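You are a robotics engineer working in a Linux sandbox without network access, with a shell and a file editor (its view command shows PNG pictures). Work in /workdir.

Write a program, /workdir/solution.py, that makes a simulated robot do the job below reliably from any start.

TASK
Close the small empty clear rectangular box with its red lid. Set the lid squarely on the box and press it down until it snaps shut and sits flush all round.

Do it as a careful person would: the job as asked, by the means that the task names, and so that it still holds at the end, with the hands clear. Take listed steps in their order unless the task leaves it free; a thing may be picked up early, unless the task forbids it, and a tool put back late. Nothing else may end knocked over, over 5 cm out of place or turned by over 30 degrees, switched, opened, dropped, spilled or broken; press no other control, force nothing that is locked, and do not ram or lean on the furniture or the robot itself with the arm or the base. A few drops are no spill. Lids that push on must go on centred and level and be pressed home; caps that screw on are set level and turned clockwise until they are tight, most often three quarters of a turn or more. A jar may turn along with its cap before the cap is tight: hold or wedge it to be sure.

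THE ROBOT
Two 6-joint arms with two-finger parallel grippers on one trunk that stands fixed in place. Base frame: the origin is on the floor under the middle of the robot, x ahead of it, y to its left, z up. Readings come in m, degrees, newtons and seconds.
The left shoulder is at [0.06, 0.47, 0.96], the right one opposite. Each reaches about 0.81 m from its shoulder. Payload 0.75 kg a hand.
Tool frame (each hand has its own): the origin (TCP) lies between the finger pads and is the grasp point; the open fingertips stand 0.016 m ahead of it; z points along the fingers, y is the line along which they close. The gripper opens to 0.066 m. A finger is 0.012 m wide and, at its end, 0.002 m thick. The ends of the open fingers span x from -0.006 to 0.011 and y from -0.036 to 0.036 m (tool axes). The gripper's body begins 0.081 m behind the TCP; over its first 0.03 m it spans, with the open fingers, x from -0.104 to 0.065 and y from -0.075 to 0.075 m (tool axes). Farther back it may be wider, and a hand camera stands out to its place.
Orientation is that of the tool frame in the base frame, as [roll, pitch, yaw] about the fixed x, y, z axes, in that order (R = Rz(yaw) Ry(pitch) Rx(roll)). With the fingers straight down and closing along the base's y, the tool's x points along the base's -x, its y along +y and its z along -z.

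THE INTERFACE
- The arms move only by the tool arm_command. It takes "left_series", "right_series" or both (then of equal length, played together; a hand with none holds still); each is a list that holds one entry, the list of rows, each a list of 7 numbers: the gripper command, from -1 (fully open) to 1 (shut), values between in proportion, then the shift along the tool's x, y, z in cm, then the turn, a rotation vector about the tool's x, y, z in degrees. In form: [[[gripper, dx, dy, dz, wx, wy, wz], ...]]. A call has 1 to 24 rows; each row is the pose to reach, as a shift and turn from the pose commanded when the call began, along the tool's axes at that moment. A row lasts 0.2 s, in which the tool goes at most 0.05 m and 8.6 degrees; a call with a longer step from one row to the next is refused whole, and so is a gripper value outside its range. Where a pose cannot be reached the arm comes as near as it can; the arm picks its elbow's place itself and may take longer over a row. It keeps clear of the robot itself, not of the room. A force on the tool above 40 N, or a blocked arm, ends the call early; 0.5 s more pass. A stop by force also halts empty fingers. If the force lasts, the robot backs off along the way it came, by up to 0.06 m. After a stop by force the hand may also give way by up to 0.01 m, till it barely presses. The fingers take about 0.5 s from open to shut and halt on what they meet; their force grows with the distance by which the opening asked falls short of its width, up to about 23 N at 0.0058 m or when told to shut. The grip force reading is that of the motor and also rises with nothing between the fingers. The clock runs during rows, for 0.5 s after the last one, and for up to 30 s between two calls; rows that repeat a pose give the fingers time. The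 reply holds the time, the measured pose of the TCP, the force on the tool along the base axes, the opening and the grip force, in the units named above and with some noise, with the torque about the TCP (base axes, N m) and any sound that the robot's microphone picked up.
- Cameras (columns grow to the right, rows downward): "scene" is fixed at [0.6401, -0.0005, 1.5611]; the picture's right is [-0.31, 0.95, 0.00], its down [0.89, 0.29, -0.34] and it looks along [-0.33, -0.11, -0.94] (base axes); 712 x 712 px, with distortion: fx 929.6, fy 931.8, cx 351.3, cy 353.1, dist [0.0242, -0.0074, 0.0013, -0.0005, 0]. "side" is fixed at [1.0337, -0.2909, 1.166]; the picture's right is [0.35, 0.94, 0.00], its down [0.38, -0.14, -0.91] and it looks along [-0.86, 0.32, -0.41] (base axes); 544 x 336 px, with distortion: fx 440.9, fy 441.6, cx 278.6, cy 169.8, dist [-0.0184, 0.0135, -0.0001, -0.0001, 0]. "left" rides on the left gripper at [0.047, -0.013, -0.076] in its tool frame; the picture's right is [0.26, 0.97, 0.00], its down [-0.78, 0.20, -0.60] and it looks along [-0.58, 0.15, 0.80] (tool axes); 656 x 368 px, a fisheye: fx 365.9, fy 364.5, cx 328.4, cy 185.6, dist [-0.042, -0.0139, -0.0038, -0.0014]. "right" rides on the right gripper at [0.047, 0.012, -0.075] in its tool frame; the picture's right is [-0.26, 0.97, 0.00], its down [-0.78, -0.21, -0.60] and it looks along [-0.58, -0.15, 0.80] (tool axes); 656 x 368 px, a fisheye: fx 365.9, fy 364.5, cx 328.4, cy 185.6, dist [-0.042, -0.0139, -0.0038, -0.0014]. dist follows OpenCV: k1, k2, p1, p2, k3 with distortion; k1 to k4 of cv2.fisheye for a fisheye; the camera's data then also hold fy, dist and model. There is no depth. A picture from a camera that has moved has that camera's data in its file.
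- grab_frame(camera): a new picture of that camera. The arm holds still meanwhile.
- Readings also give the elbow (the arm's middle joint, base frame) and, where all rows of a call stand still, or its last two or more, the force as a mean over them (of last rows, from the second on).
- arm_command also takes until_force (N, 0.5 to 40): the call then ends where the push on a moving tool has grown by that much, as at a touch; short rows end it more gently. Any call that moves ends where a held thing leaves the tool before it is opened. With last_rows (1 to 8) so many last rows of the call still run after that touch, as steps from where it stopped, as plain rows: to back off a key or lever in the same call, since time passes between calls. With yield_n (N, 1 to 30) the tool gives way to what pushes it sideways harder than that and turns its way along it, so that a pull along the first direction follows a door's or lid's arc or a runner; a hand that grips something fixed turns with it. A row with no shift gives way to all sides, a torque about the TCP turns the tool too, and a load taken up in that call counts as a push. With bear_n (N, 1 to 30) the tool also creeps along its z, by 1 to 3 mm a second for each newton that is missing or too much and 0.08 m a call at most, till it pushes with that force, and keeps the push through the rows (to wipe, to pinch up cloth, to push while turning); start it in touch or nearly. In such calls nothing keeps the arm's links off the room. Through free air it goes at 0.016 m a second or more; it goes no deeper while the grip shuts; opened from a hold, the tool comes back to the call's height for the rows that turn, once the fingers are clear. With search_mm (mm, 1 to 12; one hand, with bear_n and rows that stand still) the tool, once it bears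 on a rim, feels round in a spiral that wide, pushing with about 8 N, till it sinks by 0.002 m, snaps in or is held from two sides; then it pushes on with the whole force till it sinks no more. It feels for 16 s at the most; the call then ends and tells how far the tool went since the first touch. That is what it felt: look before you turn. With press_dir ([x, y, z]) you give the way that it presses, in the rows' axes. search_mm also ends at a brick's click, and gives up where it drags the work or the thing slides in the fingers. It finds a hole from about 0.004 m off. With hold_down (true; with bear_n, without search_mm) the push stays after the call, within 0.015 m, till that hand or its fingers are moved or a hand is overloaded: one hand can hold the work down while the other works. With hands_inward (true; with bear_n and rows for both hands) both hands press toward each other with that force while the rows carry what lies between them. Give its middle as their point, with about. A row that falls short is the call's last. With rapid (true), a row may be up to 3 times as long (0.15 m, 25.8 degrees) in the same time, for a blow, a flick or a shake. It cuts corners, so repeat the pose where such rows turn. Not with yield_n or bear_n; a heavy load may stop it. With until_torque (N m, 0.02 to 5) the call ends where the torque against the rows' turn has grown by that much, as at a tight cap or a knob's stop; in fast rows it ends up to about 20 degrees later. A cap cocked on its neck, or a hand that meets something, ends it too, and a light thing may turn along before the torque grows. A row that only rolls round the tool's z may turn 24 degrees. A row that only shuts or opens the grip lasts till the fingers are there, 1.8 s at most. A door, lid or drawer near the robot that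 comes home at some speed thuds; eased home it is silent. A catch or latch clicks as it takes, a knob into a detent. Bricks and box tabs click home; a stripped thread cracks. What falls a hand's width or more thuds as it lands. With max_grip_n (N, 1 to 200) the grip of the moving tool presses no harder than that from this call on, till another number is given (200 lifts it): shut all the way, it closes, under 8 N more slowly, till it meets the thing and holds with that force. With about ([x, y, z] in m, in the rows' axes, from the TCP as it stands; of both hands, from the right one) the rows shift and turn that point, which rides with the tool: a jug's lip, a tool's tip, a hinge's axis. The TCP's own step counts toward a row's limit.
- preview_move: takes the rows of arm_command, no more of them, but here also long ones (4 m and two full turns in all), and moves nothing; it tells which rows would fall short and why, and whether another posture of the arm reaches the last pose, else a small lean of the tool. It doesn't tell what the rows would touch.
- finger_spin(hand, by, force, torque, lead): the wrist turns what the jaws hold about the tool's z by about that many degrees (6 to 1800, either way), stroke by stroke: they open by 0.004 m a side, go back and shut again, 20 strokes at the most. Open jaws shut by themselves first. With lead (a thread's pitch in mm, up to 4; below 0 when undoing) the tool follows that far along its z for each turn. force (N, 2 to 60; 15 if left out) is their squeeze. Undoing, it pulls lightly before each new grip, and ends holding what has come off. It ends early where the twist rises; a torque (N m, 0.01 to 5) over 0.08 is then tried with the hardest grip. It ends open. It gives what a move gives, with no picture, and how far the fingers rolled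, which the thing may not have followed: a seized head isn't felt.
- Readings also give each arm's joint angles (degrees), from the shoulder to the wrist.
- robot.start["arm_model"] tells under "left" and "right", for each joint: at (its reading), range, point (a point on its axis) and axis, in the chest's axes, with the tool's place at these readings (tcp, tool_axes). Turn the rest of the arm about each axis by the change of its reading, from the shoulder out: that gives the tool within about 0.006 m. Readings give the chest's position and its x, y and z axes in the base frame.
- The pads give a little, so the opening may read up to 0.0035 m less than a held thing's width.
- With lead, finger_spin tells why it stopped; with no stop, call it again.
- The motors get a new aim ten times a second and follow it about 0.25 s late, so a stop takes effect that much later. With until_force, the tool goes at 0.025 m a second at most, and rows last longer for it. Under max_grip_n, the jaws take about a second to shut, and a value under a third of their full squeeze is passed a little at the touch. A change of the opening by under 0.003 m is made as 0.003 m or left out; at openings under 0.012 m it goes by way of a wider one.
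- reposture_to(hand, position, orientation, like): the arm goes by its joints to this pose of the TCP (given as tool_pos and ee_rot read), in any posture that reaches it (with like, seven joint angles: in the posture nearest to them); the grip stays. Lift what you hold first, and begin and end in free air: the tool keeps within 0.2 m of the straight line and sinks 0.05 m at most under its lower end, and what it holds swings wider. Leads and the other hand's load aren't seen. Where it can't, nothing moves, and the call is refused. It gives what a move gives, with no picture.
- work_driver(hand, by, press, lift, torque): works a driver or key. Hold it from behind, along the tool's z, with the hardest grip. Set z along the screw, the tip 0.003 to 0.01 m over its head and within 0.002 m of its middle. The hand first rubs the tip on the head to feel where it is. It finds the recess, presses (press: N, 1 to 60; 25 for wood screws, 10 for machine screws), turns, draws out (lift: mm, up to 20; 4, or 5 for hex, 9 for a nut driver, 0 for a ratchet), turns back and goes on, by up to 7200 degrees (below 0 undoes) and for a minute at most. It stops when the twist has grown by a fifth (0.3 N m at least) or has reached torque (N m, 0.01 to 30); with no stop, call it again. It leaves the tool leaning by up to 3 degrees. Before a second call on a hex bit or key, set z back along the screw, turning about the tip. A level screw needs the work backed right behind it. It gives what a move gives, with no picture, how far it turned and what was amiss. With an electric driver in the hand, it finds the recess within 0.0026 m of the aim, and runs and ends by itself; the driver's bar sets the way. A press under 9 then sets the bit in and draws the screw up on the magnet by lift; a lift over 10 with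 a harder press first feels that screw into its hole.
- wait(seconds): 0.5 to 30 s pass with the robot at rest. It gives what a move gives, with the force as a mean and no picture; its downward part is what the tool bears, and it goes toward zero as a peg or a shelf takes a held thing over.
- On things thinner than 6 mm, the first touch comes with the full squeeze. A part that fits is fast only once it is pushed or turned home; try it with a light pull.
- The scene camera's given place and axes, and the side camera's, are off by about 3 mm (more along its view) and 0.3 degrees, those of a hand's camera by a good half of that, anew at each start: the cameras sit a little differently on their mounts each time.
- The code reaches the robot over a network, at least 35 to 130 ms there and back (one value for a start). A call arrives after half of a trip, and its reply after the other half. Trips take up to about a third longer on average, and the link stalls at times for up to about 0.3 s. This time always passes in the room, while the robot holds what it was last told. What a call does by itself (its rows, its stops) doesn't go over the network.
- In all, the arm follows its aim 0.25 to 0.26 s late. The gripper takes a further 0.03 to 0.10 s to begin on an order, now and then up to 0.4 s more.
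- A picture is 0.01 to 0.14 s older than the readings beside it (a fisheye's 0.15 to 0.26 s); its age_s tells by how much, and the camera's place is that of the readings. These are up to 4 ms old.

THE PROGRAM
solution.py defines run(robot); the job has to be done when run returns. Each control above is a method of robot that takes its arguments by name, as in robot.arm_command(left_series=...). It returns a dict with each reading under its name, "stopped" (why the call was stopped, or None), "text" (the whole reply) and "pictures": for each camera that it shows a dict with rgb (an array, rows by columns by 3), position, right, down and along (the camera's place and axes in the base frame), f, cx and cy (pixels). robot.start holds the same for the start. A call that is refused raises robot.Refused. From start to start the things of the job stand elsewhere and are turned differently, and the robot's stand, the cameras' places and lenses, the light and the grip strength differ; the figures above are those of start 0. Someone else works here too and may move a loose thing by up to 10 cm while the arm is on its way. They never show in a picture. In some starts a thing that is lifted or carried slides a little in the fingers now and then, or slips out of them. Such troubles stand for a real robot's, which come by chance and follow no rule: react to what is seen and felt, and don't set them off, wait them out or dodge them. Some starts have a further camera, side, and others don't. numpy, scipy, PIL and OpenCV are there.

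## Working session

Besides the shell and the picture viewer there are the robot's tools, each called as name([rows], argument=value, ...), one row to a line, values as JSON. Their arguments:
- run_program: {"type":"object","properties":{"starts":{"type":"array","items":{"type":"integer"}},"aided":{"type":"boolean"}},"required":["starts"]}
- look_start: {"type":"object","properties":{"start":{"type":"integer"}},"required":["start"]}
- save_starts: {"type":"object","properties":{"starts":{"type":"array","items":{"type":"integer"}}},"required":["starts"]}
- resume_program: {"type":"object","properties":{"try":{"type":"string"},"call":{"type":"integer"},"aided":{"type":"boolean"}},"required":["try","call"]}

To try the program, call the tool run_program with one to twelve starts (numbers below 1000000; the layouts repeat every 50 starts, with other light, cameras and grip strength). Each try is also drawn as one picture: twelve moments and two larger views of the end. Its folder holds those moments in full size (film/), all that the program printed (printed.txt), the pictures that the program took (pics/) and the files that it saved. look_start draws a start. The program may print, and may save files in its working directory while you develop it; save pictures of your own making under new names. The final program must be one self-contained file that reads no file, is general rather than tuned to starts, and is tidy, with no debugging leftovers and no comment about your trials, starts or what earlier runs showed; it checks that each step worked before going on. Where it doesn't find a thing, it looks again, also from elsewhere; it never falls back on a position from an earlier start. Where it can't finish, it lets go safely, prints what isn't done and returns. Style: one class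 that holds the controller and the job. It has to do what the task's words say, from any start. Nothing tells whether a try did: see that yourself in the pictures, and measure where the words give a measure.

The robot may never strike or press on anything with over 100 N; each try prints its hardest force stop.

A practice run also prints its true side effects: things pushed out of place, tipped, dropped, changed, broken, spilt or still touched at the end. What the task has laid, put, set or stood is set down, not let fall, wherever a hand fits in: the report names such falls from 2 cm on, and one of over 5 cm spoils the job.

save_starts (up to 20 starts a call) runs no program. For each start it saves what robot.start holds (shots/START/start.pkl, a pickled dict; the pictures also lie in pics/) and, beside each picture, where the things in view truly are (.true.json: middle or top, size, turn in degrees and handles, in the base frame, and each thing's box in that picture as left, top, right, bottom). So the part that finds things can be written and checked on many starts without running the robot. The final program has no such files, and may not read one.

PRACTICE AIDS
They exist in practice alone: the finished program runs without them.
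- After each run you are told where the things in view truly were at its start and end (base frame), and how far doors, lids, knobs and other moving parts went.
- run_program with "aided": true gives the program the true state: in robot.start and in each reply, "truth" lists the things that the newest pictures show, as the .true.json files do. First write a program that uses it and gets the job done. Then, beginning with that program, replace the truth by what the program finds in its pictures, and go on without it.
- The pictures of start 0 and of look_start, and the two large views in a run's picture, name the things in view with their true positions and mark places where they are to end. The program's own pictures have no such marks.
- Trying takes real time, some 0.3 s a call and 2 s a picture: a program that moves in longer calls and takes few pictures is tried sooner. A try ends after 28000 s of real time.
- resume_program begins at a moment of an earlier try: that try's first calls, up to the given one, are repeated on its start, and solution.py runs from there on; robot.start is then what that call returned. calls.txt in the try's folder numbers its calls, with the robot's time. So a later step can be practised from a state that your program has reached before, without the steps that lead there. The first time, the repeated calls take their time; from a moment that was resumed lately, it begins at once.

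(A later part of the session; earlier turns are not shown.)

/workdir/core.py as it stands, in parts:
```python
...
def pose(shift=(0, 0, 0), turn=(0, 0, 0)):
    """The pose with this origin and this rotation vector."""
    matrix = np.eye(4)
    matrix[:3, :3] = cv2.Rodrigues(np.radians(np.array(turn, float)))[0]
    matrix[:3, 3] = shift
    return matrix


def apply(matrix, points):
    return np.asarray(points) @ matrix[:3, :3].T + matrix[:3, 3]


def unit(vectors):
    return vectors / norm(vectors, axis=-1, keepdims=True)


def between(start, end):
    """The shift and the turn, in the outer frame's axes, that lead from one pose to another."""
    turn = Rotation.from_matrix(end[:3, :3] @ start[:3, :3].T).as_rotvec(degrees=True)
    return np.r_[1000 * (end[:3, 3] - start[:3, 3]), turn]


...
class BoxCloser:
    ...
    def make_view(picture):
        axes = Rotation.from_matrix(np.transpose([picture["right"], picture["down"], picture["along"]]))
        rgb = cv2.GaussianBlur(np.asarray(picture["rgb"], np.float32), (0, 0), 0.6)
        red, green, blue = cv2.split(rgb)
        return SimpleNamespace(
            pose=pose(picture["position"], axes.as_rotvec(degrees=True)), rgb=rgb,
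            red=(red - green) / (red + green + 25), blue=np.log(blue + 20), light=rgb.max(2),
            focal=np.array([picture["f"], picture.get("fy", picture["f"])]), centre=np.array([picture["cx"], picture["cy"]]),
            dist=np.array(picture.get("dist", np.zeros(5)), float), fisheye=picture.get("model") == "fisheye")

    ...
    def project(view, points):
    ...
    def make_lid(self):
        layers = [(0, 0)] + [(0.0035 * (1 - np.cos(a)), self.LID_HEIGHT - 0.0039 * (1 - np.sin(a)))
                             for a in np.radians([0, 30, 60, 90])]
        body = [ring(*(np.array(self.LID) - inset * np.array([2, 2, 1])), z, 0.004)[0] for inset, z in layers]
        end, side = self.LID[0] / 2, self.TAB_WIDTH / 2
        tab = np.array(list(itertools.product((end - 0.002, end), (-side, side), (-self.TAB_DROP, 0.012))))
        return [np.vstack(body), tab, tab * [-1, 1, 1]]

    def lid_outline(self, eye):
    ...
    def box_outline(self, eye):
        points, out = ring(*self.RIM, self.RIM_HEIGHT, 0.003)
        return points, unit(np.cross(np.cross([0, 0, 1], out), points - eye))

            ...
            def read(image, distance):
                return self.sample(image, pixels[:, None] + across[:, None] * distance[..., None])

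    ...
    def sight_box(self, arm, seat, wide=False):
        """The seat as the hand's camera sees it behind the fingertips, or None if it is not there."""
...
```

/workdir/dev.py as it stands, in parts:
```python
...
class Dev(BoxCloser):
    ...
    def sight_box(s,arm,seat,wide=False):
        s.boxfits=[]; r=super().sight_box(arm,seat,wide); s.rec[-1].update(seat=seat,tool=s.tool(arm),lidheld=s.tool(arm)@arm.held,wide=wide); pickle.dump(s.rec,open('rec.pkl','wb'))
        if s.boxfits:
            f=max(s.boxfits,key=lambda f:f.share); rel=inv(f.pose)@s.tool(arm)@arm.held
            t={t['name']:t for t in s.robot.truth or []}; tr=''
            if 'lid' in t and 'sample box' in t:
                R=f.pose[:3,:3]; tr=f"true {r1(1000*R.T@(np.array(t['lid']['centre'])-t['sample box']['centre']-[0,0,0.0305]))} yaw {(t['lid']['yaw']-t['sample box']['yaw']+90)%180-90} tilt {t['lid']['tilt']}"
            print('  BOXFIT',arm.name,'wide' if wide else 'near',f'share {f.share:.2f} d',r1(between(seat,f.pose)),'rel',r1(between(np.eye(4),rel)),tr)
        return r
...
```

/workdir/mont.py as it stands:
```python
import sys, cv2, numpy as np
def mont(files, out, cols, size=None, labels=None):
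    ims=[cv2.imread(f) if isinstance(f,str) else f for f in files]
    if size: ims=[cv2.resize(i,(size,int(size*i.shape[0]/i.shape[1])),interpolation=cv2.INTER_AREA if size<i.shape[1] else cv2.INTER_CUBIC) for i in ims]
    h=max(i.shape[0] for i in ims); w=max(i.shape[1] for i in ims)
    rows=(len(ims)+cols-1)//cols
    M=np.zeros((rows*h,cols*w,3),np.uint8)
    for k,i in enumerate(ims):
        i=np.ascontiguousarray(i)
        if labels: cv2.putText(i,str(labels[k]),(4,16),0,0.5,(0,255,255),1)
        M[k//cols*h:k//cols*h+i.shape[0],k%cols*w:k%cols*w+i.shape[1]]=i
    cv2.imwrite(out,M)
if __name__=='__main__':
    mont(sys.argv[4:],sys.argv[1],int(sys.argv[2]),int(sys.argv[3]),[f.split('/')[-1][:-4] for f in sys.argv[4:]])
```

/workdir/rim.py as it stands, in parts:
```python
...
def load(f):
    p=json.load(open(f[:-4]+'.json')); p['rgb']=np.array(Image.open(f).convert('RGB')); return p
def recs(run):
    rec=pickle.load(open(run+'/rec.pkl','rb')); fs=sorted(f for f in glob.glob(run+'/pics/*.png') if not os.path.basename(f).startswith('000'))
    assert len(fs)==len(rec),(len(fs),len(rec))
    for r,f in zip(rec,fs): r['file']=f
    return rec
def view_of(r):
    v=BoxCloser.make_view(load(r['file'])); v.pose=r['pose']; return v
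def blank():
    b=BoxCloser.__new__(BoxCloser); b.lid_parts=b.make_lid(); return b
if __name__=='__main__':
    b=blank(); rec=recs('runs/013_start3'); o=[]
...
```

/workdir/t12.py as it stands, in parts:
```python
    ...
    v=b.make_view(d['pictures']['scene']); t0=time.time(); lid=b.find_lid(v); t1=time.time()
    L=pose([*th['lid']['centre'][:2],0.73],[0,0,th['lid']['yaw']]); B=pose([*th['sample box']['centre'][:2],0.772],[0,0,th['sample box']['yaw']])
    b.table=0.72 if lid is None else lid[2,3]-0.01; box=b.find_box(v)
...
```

```bash
cd /workdir; python3 - <<'E'
s=open('core.py').read()
a='''        red, green, blue = cv2.split(rgb)
'''
b='''        red, green, blue = cv2.split(rgb)
        off_hue = np.maximum(abs(green - blue) - 0.15 * (red - green), 0)  # Orange and pink are not the lid's red.
'''
assert a in s; s=s.replace(a,b)
a="red=(red - green) / (red + green + 25), blue=np.log(blue + 20), light=rgb.max(2),"
b="red=np.maximum(red - green - 2 * off_hue, 0) / (red + green + 25), blue=np.log(blue + 20), light=rgb.max(2),"
assert a in s; s=s.replace(a,b)
open('core.py','w').write(s)
E
cat > ob.py <<'E'
"""refit box+lid on hand pictures and overlay: ob.py run n1 n2 ..."""
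from rim import *
import sys
class B(BoxCloser):
    def __init__(s,r):
        s.lid_parts=s.make_lid(); s.r=r; s.v=view_of(r); s.arm=SimpleNamespace(name=r['cam'],held=inv(r['tool'])@r['held'][r['cam']]); s.fits=[]
    def tool(s,arm): return s.r['tool']
    def look(s,c): return s.v
    def holds_tab(s,a): return True
    def fit(s,view,guess,outline,edges,*a):
        f=super().fit(view,guess,outline,edges,*a); f.outline=outline; f.box=edges==s.bead_edges; s.fits.append(f); return f
def truth_rel(r,R):
    t={t['name']:t for t in r['truth'] or []}
    if 'lid' in t and 'sample box' in t:
        return np.r_[1000*pose(turn=(0,0,np.degrees(np.arctan2(R[1,0],R[0,0]))))[:3,:3].T@(np.array(t['lid']['centre'])-t['sample box']['centre']-[0,0,0.0305]),t['lid']['tilt'],(t['lid']['yaw']-t['sample box']['yaw']+90)%180-90]
if __name__=='__main__':
    rec=recs(sys.argv[1]); ns=[int(x) for x in sys.argv[2:]]; o=[]
    for r in rec:
        if r['n'] in ns:
            b=B(r); v=b.v; seen=b.sight_box(b.arm,r['seat'],r['wide']); lid=r['tool']@b.arm.held
            f=max([f for f in b.fits if f.box],key=lambda f:f.share); seen=f.pose
            print(r['n'],'lidshare',[round(f.share,2) for f in b.fits if not f.box],'box',round(f.share,2),between(np.eye(4),inv(seen)@lid),truth_rel(r,seen))
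            K=2.4; x0,x1,y0,y1=160,490,0,330
            im=cv2.resize(np.clip(v.rgb[y0:y1,x0:x1,::-1],0,255).astype(np.uint8),None,fx=K,fy=K,interpolation=cv2.INTER_CUBIC)
            dot=lambda px,c:[cv2.circle(im,tuple(np.round((p-[x0,y0]+0.5)*K-0.5).astype(int)),1,c,-1) for p in px]
            dot(b.project(v,apply(lid,b.lid_outline(apply(inv(lid),v.pose[:3,3]))[0])),(0,255,0))
            P,N=b.box_outline(apply(inv(seen),v.pose[:3,3]))
            for s in (1,-1): dot(b.project(v,apply(seen,P+s*N*np.interp(abs(N[:,2:]),(0,1),b.BEAD))),(255,0,0))
            cv2.putText(im,str(r['n']),(5,20),0,0.7,(0,255,255),2); o.append(im)
    while len(o)%2: o.append(0*o[0])
    cv2.imwrite('v/a.png',np.vstack([np.hstack(o[i:i+2]) for i in range(0,len(o),2)]))
E
grep -B4 BOXFIT runs/016_start5/printed.txt | grep -oE '^  \[[0-9]+\]' | uniq | tr -d '\n'; echo; python3 ob.py runs/016_start2 50 56 112 115;  python3 ob.py runs/016_start5 27 32 35 41
```

```text
  [32]  [35]  [41]  [93]  [95]  [97]
50 lidshare [np.float64(0.36), np.float64(0.45), np.float64(0.45), np.float64(0.32), np.float64(0.34), np.float64(0.36), np.float64(0.29)] box 0.98 [ 9.27 -3.37 57.82 -3.35  1.49 -1.65] [ 9.37 -1.12 56.5   5.    0.  ]
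56 lidshare [np.float64(0.53), np.float64(0.4), np.float64(0.56), np.float64(0.41), np.float64(0.36), np.float64(0.33), np.float64(0.3)] box 0.92 [11.91  2.06 26.77 -0.18  1.53  0.71] [12.65  1.39 25.5   2.    1.  ]
112 lidshare [np.float64(0.52), np.float64(0.45), np.float64(0.46), np.float64(0.47), np.float64(0.42), np.float64(0.3), np.float64(0.28)] box 0.96 [ 3.4   6.5  68.29 -0.74  1.23 -0.99] [ 3.49  7.47 68.5   2.   -1.  ]
115 lidshare [np.float64(0.59)] box 0.94 [14.25  0.85 28.13  0.17  0.99  0.51] [14.84  0.82 27.5   1.    1.  ]Traceback (most recent call last):
  File "/workdir/ob.py", line 20, in <module>
    b=B(r); v=b.v; seen=b.sight_box(b.arm,r['seat'],r['wide']); lid=r['tool']@b.arm.held
  File "/workdir/ob.py", line 6, in __init__
    s.lid_parts=s.make_lid(); s.r=r; s.v=view_of(r); s.arm=SimpleNamespace(name=r['cam'],held=inv(r['tool'])@r['held'][r['cam']]); s.fits=[]
                                                                                                  ~^^^^^^^^
KeyError: 'tool'
```

```bash
cd /workdir; sed -i "s/R=f.pose\[:3,:3\]; tr=/R=levelled(f.pose,0)[:3,:3]; tr=/" dev.py; sed -i 's/round(f.share,2) for/round(float(f.share),2) for/' ob.py; python3 ob.py runs/016_start5 32 35 41 97; cp v/a.png v/b.png; python3 ob.py runs/016_start2 50 56 112 115 >/dev/null
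```

```text
32 lidshare [0.71] box 0.95 [12.23  4.86 68.53  2.62 -4.2  -0.14] [ 8.06  0.08 73.5   9.    0.  ]
35 lidshare [0.71] box 0.84 [10.82 -6.74 28.48  0.57  0.1  -0.48] [ 8.43 -6.71 33.5   4.    0.  ]
41 lidshare [0.72] box 0.82 [14.56  0.57 28.47  0.72  0.11 -0.19] [11.17  0.51 34.5   3.    1.  ]
97 lidshare [0.73] box 0.88 [10.91 -0.09 27.44 -0.23 -0.07  0.25] [10.29  0.21 28.5   1.    0.  ]
```

View /workdir/v/b.png

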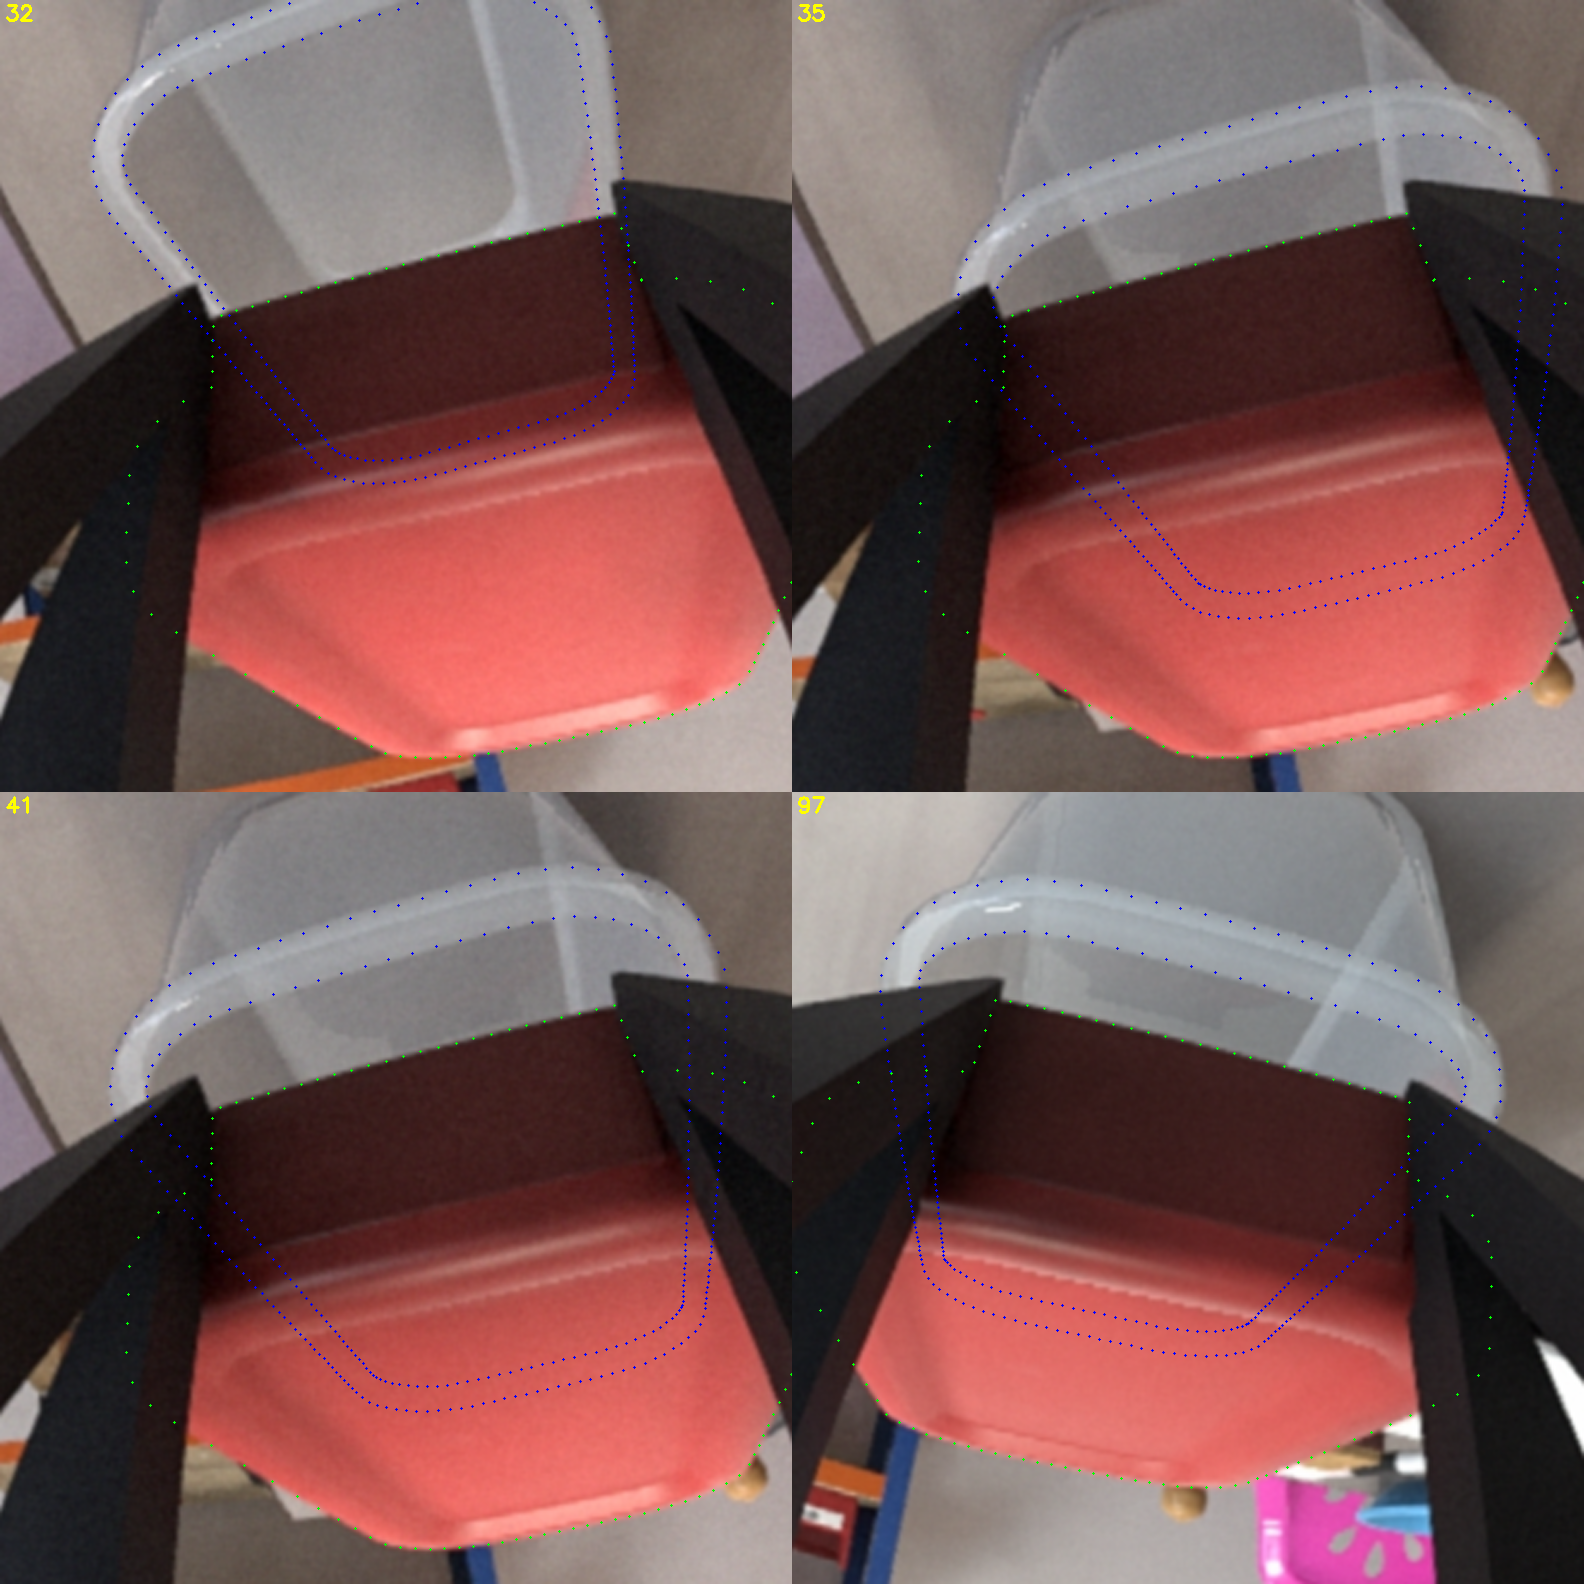

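```bash
cd /workdir; cat > part.sh <<'E'
#!/bin/bash
grep -v '^$' $1/printed.txt | sed -e 's/lag \[[^]]*\]//' -e 's/gap 0.0[0-9]* //' | awk -v a="$2" -v b="$3" '$0~a{p=1} p{print} $0~b{if(p)exit}' | cut -c1-${4:-220}
E
chmod +x part.sh; ./part.sh runs/016_start5 'take call 4' 'survey call 46' | grep -v 'lid right'; ./part.sh runs/016_start7 'survey call 0' 'survey call 9'; ./part.sh runs/016_start2 'take call 4' 'recover'; python3 - <<'E'
from rim import *
r=recs('runs/016_start7'); print([ (x['n'],x['file']) for x in r[:4]])
r=recs('runs/016_start2'); print([ (x['n'],x['file']) for x in r[:8]])
E
```

```text
== take call 4 t 6.2 right [ 0.4974 -0.1381  0.7328] rpy [ 0.   0.  45.2] 22 0 0.004
    5 r err [-1.2 -1.  -1.7 -0.2  0.1 -0.1] q [ 32.   2. 114.   7.  43. -17.] F [-10.0, -5.6, 0.2]   box [0.396, -0.027, 0.75] -31.0 t0 lid [0.495, -0.141, 0.738] -135.0 t0
    6 r err [-0.8 -1.1 -0.7 -0.1  0.1  0.1] q [ 32.  18. 122.  15.  19. -27.] F [2.2, 3.0, 6.2]   box [0.396, -0.027, 0.75] -31.0 t0 lid [0.495, -0.141, 0.738] -135.0 t0
    8 r err [ 0.3 -1.3 -0.4 -0.3 -0.1  0.3] q [ 30.  28. 117.  27.  16. -34.] F [-10.6, -4.7, 5.6]  
    10 r err [-0.8 -1.7 -0.8 -0.3  0.3 -0.2] q [ 30.  33. 114.  31.  14. -37.] F [-8.1, -5.6, 7.4]  
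    11 r err [ 0.8  0.7  0.1  0.2 -0.1 -0.2] q [ 30.  33. 114.  33.  14. -39.] F [-2.7, -1.8, 6.2]  
    13 r err [-0.5 -0.7 -0.9 -0.2  0.  -0.1] q [ 31.  34. 114.  38.  12. -43.] F [3.0, -0.1, 4.0]  
    14 r err [-0.7  0.9  1.3  0.2 -0.1  0.4] q [ 31.  34. 114.  39.  12. -45.] F [1.8, 1.5, -8.0]  
    15 r err [-0.1  0.1  0.1 -0.1 -0.2 -0.2] q [ 31.  34. 114.  37.  11. -43.] F [-6.5, -5.4, 7.4]  
    16 r err [-3.  -2.4  0.8 -0.2  0.7 -0.4] q [ 31.  34. 113.  33.  13. -38.] F [-21.6, -14.8, 15.8]   box [0.396, -0.027, 0.75] -31.0 t0 lid [0.495, -0.141, 0.738] -135.0 t0
  held: tip front [-82.6   0.6  -4.6] rot [  0.1 -21.9  -1.1] gap 0.0486
    19 r err [-1.1 -0.1 -1.5 -0.1  0.2  0.1] q [ 31.  32. 112.  28.  15. -34.] F [9.7, 4.7, -11.6]  
  held: tip front [-81.6   0.3  -5.2] rot [  0.2 -23.2  -1.3] gap 0.0486
== deliver call 20 t 29.9 right
  held: tip front [-81.4   0.2  -5.3] rot [  0.2 -23.2  -1.3] gap 0.0486
== put call 21 t 29.9 right [ 0.3979 -0.0237  0.7754] rpy [  0.   -0.  -30.4]
== carry call 21 t 29.9 right [ 0.4048 -0.0278  0.8454] rpy [  0.   -0.  -30.4]
    22 r err [ 0.   0.4 -0.1 -0.1 -0.1  0.2] q [ 30.  20. 113.  20.  24. -25.] F [-0.7, 1.0, -9.5]   box [0.396, -0.027, 0.75] -31.0 t0 lid [0.496, -0.141, 0.837] -134.0 t2
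  held: tip front [-81.5   0.3  -5.7] rot [ -1.9 -20.7  -2.4] gap 0.0486
    24 r err [ 0.  -1.5 -2.5 -0.4  0.1  0.4] q [ 58.  25. 103. -27.  42.  77.] F [-6.2, -12.7, 0.3]   box [0.396, -0.027, 0.75] -31.0 t0 lid [0.444, -0.085, 0.85] -174.0 t4
  held: tip front [-82.    0.3  -5.7] rot [  0.3 -23.2  -1.1] gap 0.0486
    26 r err [-0.1 -1.8 -5.  -0.5 -0.1  0.5] q [ 71.  48.  60. -26.  77. 115.] F [-5.3, -21.7, 0.1]   box [0.396, -0.027, 0.75] -31.0 t0 lid [0.39, -0.027, 0.861] 147.0 t10
  held: tip front [-81.8   0.3  -5.7] rot [  0.4 -23.3  -1.2] gap 0.0486
  [28] lid scene share 0.76 [ 0.392  -0.023   0.8519] rpy [  0.7  -1.1 -31.3] d [-12.9   5.6  11.    0.7  -1.3  -1.5]  box [0.396, -0.027, 0.75] -31.0 t0 lid [0.39, -0.027, 0.861] 147.0 t10
    29 r err [-0.3 -1.1 -3.6 -0.5 -0.4 -0.1] q [ 69.  48.  62. -26.  75. 114.] F [8.7, 21.0, -3.2]  
    30 r err [ 0.2 -1.  -3.4 -0.4 -0.1  0.3] q [ 69.  48.  62. -25.  75. 113.] F [0.2, 2.7, -6.7]  
    31 r err [ 0.5 -0.  -1.3 -0.2 -0.   0.2] q [ 69.  48.  61. -25.  75. 113.] F [-0.6, -0.2, -8.9]  
  held: tip front [-81.8   0.9  -5.6] rot [  0.4 -23.2  -1.1] gap 0.0486
  BOXFIT right wide share 0.95 d [-11.7  -2.7   1.6  -0.3   4.9   0.2] rel [12.4  4.8 68.5  2.6 -4.3 -0.1] true [ 2.8 -3.4 73.8] yaw 0.0 tilt 9
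    33 r err [ 0.6 -1.7 -4.2 -0.1  0.2 -0.2] q [ 67.  50.  63. -21.  72. 111.] F [1.2, 3.9, 5.4]  
    34 r err [-0.7  0.9  0.8 -0.2  0.1  0. ] q [ 68.  50.  62. -21.  73. 111.] F [0.1, -0.2, -8.9]  
  held: tip front [-81.9   0.9  -5.4] rot [  0.3 -23.3  -1.1] gap 0.0486
  BOXFIT right near share 0.84 d [ 5.2  4.8  0.3 -0.6  0.4  0.7] rel [10.8 -6.8 28.5  0.5  0.1 -0.6] true [ 6.  -8.7 33.6] yaw 0.0 tilt 4
    36 r err [-1.4 -3.4 -5.  -0.6  0.3 -0. ] q [ 67.  52.  60. -21.  74. 109.] F [-7.8, -20.9, 2.6]  
    37 r err [ 1.1  1.8  4.1  0.5 -0.2 -0.2] q [ 67.  51.  59. -21.  75. 109.] F [0.7, -1.5, -8.4]  
    38 r err [ 0.8  1.6  0.2  0.5 -0.1  0.2] q [ 67.  51.  59. -21.  74. 109.] F [-0.5, 0.7, 4.5]  
    39 r err [-0.3 -2.3 -2.4 -0.6  0.3 -0. ] q [ 67.  52.  59. -20.  75. 109.] F [-8.4, -21.0, 1.3]  
    40 r err [0.1 0.6 1.4 0.2 0.  0.2] q [ 67.  51.  59. -20.  75. 109.] F [1.4, 3.0, -7.1]  
  held: tip front [-82.    0.9  -5.2] rot [  0.3 -23.3  -1.2] gap 0.0486
  BOXFIT right near share 0.82 d [-0.8  0.4  1.7 -0.4  0.3  0.5] rel [14.7  0.6 28.4  0.7  0.1 -0.2] true [ 8.6 -1.9 35.2] yaw 1.0 tilt 3
    42 r err [ 1.2 -0.7  0.3 -0.  -0.3 -0. ] q [ 69.  52.  59. -21.  75. 110.] F [-5.6, -16.8, 2.1]  
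    43 r err [ 0.2 -0.3 -0.3 -0.1 -0.1 -0.3] q [ 69.  52.  59. -20.  76. 110.] F [-7.7, -22.1, 1.5]  
    44 r err [ 0.3  1.8  2.6  0.3 -0.2  0.1] q [ 69.  54.  59. -21.  74. 111.] F [0.3, 1.3, 5.9]   box [0.396, -0.027, 0.75] -31.0 t0 lid [0.391, -0.024, 0.795] 150.0 t4
== let_go call 44 t 62.1 right
    46 r err [ 0.1 -0.3  0.2 -0.1 -0.1  0.6] q [ 71.  53.  58. -20.  76. 111.] F [0.0, -0.7, -7.2]   box [0.396, -0.027, 0.75] -31.0 t0 lid [0.389, -0.025, 0.79] 150.0 t10
== survey call 46 t 65.8
== survey call 0 t 0.0
    1 r err [-1.5 -0.1  1.1  1.  -0.8 -0.1] q [  3. -17. 115.   1.  81.   3.] F [12.4, 2.6, 5.0]   box [0.346, 0.11, 0.75] -106.0 t0 lid [0.35, -0.1, 0.738] 180.0 t0
    2 l err [-0.6  1.2  2.5 -0.7 -0.8  0.3] q [  3. -17. 115.   1.  81.   3.] F [12.3, -2.2, 3.4]   box [0.346, 0.11, 0.75] -106.0 t0 lid [0.35, -0.1, 0.738] 180.0 t0
  [3] lid scene share 1.00 [ 0.3549 -0.1036  0.7272] rpy [ 0.4 -1.4 -0.1] d [  4.9  -3.6 -14.3   0.4  -1.4  -0.1]  box [0.346, 0.11, 0.75] -106.0 t0 lid [0.35, -0.1, 0.738] 180.0 t0
  box [0.3481 0.1085 0.7811] rpy [-0.1  0.  73.8]
== pick call 4 t 6.1
  plan right [ 0.3549 -0.1036  0.7272] rpy [ 0.   0.  -0.1] 30 0.9 s
== take call 4 t 6.1 right [ 0.3549 -0.1036  0.7272] rpy [ 0.   0.  -0.1] 30 0 0.004
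    5 r err [ 0.5 -1.3 -1.4 -0.  -0.2  0.1] q [ 81.   9. 109. -34.  62.  97.] F [-0.7, -9.9, 2.8]   box [0.346, 0.11, 0.75] -106.0 t0 lid [0.35, -0.1, 0.738] 180.0 t0
   !! 6 right hand out of reach, approached as far as the arm can: row 7 (row 7: the arm would meet the robot's body; short by 0.004 m and 0.0 degrees)
    6 r err [ 0.5  0.8  7.5  0.1 -0.3  0.6] q [ 81.  23. 116. -45.  45. 114.] F [-2.1, 2.9, 8.0]   box [0.346, 0.11, 0.75] -106.0 t0 lid [0.35, -0.1, 0.738] 180.0 t0
  [7] lid right share 0.34 [ 0.3627 -0.1078  0.7335] rpy [-2.3 -0.6  0.3] d [ 7.8 -4.2  6.3 -2.3 -0.6  0.4]  box [0.346, 0.11, 0.75] -106.0 t0 lid [0.35, -0.1, 0.738] 180.0 t0
Trouble: the lid is not where it was
== recover call 7 t 17.0
== let_go call 7 t 17.0 right
    9 r err [ 0.9 -0.4  7.6  0.1 -0.8  0.1] q [ 84.  20. 116. -43.  49. 114.] F [1.6, 11.2, -9.2]   box [0.346, 0.11, 0.75] -106.0 t0 lid [0.35, -0.1, 0.738] 180.0 t0
== survey call 9 t 21.0
== take call 4 t 6.0 right [ 0.4628 -0.1818  0.7336] rpy [ 0.   0.  44.8] 30 0 0.004
    5 r err [ 0.2 -0.3 -0.4  0.4  0.2 -0.1] q [ 27. -10. 130.  17.  32. -30.] F [1.8, -1.8, 7.3]   box [0.453, 0.059, 0.75] -142.0 t0 lid [0.46, -0.177, 0.738] -135.0 t0
    6 r err [ 0.8 -0.4 -0.3  0.2  0.  -0.1] q [ 27.  11. 139.  81.   9. -97.] F [1.4, -1.3, 3.2]   box [0.453, 0.059, 0.75] -142.0 t0 lid [0.46, -0.177, 0.738] -135.0 t0
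  [7] lid right share 0.99 [ 0.4636 -0.1888  0.7311] rpy [-2.2  0.1 44.3] d [ 0.9 -7.  -2.5 -1.6 -1.5 -0.4]  box [0.453, 0.059, 0.75] -142.0 t0 lid [0.46, -0.177, 0.738] -135.0 t0
    8 r err [-1.4 -1.5 -1.2 -0.2  0.5 -0.3] q [  30.   22.  135.  141.    9. -155.] F [-7.8, -5.8, 8.4]  
  [9] lid right share 0.88 [ 0.4542 -0.183   0.7271] rpy [ 1.2  1.3 45.1] d [-8.6 -1.1 -6.5 -0.1  1.8  0.3]  box [0.453, 0.059, 0.75] -142.0 t0 lid [0.46, -0.177, 0.738] -135.0 t0
    10 r err [-0.8 -0.   1.3 -0.1 -0.1 -0.1] q [  30.   27.  133.  145.   10. -159.] F [-6.1, -5.4, 8.3]  
  [11] lid right share 0.82 [ 0.4623 -0.1816  0.7335] rpy [-0.   0.3 44.8] d [-0.4  0.2 -0.1 -0.2  0.2  0. ]  box [0.453, 0.059, 0.75] -142.0 t0 lid [0.46, -0.177, 0.738] -135.0 t0
    12 r err [ 0.9 -0.1  0.3 -0.2  0.2 -0.1] q [  30.   28.  132.  142.    9. -155.] F [-8.0, -5.8, 5.8]  
    13 r err [-2.6 -2.8 -0.9 -0.3  0.4 -0.3] q [  31.   29.  130.  141.    9. -154.] F [-12.4, -8.2, 11.2]   box [0.453, 0.059, 0.75] -142.0 t0 lid [0.46, -0.177, 0.738] -135.0 t0
  [15] lid right share 0.71 [ 0.4653 -0.1819  0.7341] rpy [-0.3 -0.2 45.5] d [-1.4 -0.3  1.5  0.5 -0.6  1. ]  box [0.453, 0.059, 0.75] -142.0 t0 lid [0.46, -0.176, 0.739] -134.0 t0
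  held: tip front [-83.5   0.7  -5.2] rot [ -0.2 -29.2  -1. ] gap 0.0486
    16 r err [ 1.  1.  2. -0.  0.  0.] q [  31.   26.  130.  121.    6. -134.] F [9.7, 4.4, -12.1]  
  [17] lid right share 0.74 [ 0.4662 -0.1807  0.7509] rpy [-0.3 -0.1 45.6] d [-0.2  0.2 -0.2 -0.1  0.   0.1]  box [0.453, 0.059, 0.75] -142.0 t0 lid [0.459, -0.175, 0.754] -134.0 t1
  held: tip front [-83.5   0.5  -5.1] rot [ -0.1 -29.3  -1. ] gap 0.0486
== deliver call 17 t 26.3 right
  [18] lid right share 0.74 [ 0.4662 -0.1806  0.7508] rpy [-0.3 -0.  45.6] d [-0.   0.  -0.1 -0.   0.   0. ]  box [0.453, 0.059, 0.75] -142.0 t0 lid [0.459, -0.175, 0.754] -134.0 t1
  held: tip front [-83.5   0.5  -5.1] rot [ -0.1 -29.4  -1. ] gap 0.0486
== put call 18 t 26.3 right [0.4564 0.0554 0.7763] rpy [-0.  -0.  38.1]
== carry call 18 t 26.3 right [0.4627 0.0603 0.8463] rpy [-0.  -0.  38.1]
   !! 19 stopped in row 9 (right hand): the held thing left the tool; the commanded pose is now the measured one
    19 r err [-2.6 -0.1 -0.2  0.2  0.6  0.4] q [ 30.  11. 130.  27.  14. -40.] F [-0.1, -1.3, 0.2]   box [0.453, 0.059, 0.75] -142.0 t0 lid [0.432, -0.188, 0.733] -129.0 t4
Trouble: the right arm was stopped: stopped in row 9 (right hand): the held thing left the tool; the commanded pose is now the measured one
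== recover call 19 t 29.2
[(3, 'runs/016_start7/pics/004_scene.png'), (4, 'runs/016_start7/pics/005_scene.png'), (7, 'runs/016_start7/pics/009_right.png'), (12, 'runs/016_start7/pics/016_scene.png')]
[(3, 'runs/016_start2/pics/004_scene.png'), (4, 'runs/016_start2/pics/005_scene.png'), (7, 'runs/016_start2/pics/009_right.png'), (9, 'runs/016_start2/pics/011_right.png'), (11, 'runs/016_start2/pics/013_right.png'), (15, 'runs/016_start2/pics/018_right.png'), (17, 'runs/016_start2/pics/021_right.png'), (18, 'runs/016_start2/pics/022_right.png')]
```

```bash
cd /workdir; python3 mont.py v/a.png 2 656 runs/016_start7/pics/009_right.png runs/016_start7/pics/004_scene.png runs/016_start7/film/*03*.png 2>&1 | tail -1; ls runs/016_start7/film
```

```text
00_0s.png
01_9s.png
02_28s.png
03_42s.png
04_51s.png
05_71s.png
06_79s.png
07_93s.png
08_107s.png
09_122s.png
10_135s.png
11_145s.png
```

View /workdir/v/a.png

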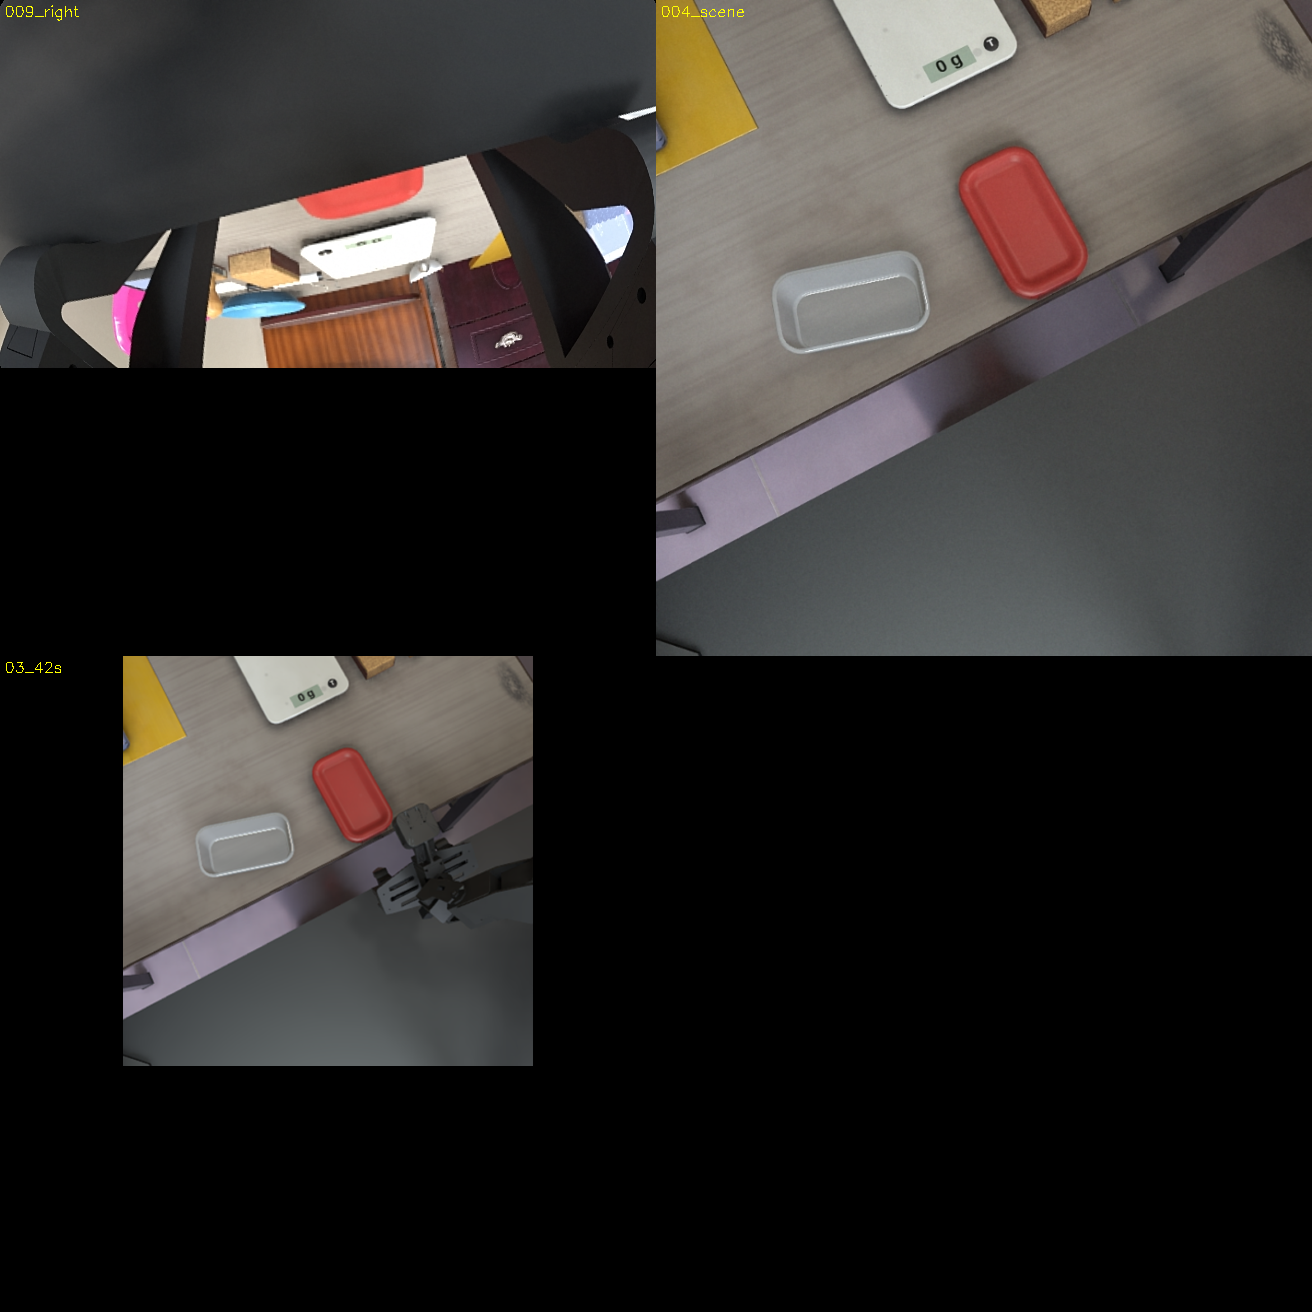

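```bash
cd /workdir; cat > t22.py <<'E'
from rim import *
from scipy.optimize import least_squares
b=blank()
def ray(v,p):
    f=lambda d:b.project(v,apply(v.pose,[[d[0],d[1],1]]))[0]-p
    d=least_squares(f,[0,0]).x; return v.pose[:3,3],unit(v.pose[:3,:3]@[*d,1])
h=b.make_view(load('runs/016_start7/pics/009_right.png')); s=b.make_view(load('runs/016_start7/pics/004_scene.png'))
print('hand cam',h.pose[:3,3],'scene',s.pose[:3,3],s.rgb.shape)
k=s.rgb.shape[1]/656
for v,ps in ((h,[(222,216),(345,186),(468,155)]),(s,[np.array(p)*k for p in [(0,580),(284,433),(654,240)]])):
    for p in ps:
        o,d=ray(v,np.array(p,float)); print([np.round((o+d*(z-o[2])/d[2])[:2],3) for z in (0.7,0.75,0.8,0.83,0.85)])
E
python3 t22.py; head -12 runs/016_start7/calls.txt; python3 - <<'E'
import pickle
d=pickle.load(open('/workdir/shots/7/start.pkl','rb')); print(d['text'][:1500]); print({k:(v if k!='arm_model' and k!='pictures' and k!='text' and k!='truth' else '...') for k,v in d.items()})
E
```

```text
hand cam [ 0.14 -0.09  0.85] scene [0.12 0.08 1.62] (712, 712, 3)
[array([ 0.51, -0.28]), array([ 0.39, -0.22]), array([ 0.27, -0.16]), array([ 0.2 , -0.12]), array([ 0.15, -0.1 ])]
[array([ 0.5 , -0.13]), array([ 0.38, -0.12]), array([ 0.27, -0.1 ]), array([ 0.2, -0.1]), array([ 0.15, -0.09])]
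[array([0.48, 0.01]), array([ 0.37, -0.03]), array([ 0.26, -0.06]), array([ 0.2 , -0.07]), array([ 0.15, -0.09])]
[array([0.19, 0.43]), array([0.19, 0.41]), array([0.18, 0.39]), array([0.18, 0.38]), array([0.18, 0.38])]
[array([0.19, 0.09]), array([0.18, 0.09]), array([0.18, 0.09]), array([0.18, 0.09]), array([0.18, 0.09])]
[array([ 0.18, -0.4 ]), array([ 0.18, -0.37]), array([ 0.18, -0.35]), array([ 0.18, -0.33]), array([ 0.17, -0.32])]
1 3.2 s arm_command
2 6.1 s arm_command
3 6.2 s grab_frame
4 8.6 s grab_frame
5 14.9 s arm_command
6 17.0 s arm_command
7 17.1 s grab_frame
8 19.0 s arm_command
9 21.0 s arm_command
10 23.1 s arm_command
11 28.3 s arm_command
12 28.4 s grab_frame
time_s: 0.0
left_tool_pos: [0.3764, 0.1827, 0.9746]
left_ee_rot: [179.4, -0.5, 179.9]
left_wrist_force: [0.1, -0.3, -0.7]
left_ft_torque: [-0.01, -0.01, 0.01]
left_finger_gap: 0.066
left_finger_force: 0.0
left_joint angles: [42.3, 15.1, 0.0, 86.4, -0.1, 79.3, 42.1]
left_elbow: [0.1612, 0.379, 1.234]
right_tool_pos: [0.3412, -0.095, 0.9927]
right_ee_rot: [-179.5, -0.4, -180.0]
right_wrist_force: [-0.2, -0.8, -0.4]
right_ft_torque: [0.02, 0.01, -0.03]
right_finger_gap: 0.066
right_finger_force: 0.0
right_joint angles: [53.1, 22.9, 0.0, 71.0, 0.0, 86.7, 53.1]
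right_elbow: [0.163, -0.3329, 1.213]
chest position: [-0.0001, 0.0001, 0.96]
chest axes: [[1.0, -0.0004, 0.0], [0.0004, 1.0, 0.0], [0.0, 0.0, 1.0]]
{'stopped': None, 'text': '...', 'time_s': 0.0, 'left_tool_pos': [0.3764, 0.1827, 0.9746], 'left_ee_rot': [179.4, -0.5, 179.9], 'left_wrist_force': [0.1, -0.3, -0.7], 'left_ft_torque': [-0.01, -0.01, 0.01], 'left_finger_gap': 0.066, 'left_finger_force': 0.0, 'left_joint angles': [42.3, 15.1, 0.0, 86.4, -0.1, 79.3, 42.1], 'left_elbow': [0.1612, 0.379, 1.234], 'right_tool_pos': [0.3412, -0.095, 0.9927], 'right_ee_rot': [-179.5, -0.4, -180.0], 'right_wrist_force': [-0.2, -0.8, -0.4], 'right_ft_torque': [0.02, 0.01, -0.03], 'right_finger_gap': 0.066, 'right_finger_force': 0.0, 'right_joint angles': [53.1, 22.9, 0.0, 71.0, 0.0, 86.7, 53.1], 'right_elbow': [0.163, -0.3329, 1.213], 'chest position': [-0.0001, 0.0001, 0.96], 'chest axes': [[1.0, -0.0004, 0.0], [0.0004, 1.0, 0.0], [0.0, 0.0, 1.0]], 'pictures': '...', 'arm_model': '...'}
```

```bash
cd /workdir; ls; wc -l core.py dev.py; cat solution.py; cat show.sh part.sh
```

```text
__pycache__
box.py
core.py
core_v1.py
crop.py
ctl.py
dev.py
eye.py
lib.py
mont.py
ob.py
ov.py
part.sh
pics
rim.py
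runs
shots
show.sh
solution.py
solution_v0.py
start0
summ.py
t1.py
t10.py
t11.py
t12.py
t2.py
t20.py
t21.py
t22.py
t3.py
t4.py
t5.py
t6.py
t7.py
t8.py
t9.py
v
vis.py
  810 core.py
   64 dev.py
  874 total
import sys; sys.path.insert(0,'/workdir')
from dev import *
def run(robot):
    try: Dev(robot).run()
    except Exception as e: print('CRASH',traceback.format_exc())
    print('\n'*3000)
#!/bin/bash
# brief log of runs
for r in "$@"; do echo "#### $r"; grep -E '^==|BOXFIT|Trouble|CRASH|Error|!!|The box|Not done|The lid|plan ' $r/printed.txt | grep -vE '^== (deliver|carry|let_go|pick)' | cut -c1-200; done
#!/bin/bash
grep -v '^$' $1/printed.txt | sed -e 's/lag \[[^]]*\]//' -e 's/gap 0.0[0-9]* //' | awk -v a="$2" -v b="$3" '$0~a{p=1} p{print} $0~b{if(p)exit}' | cut -c1-${4:-220}
```

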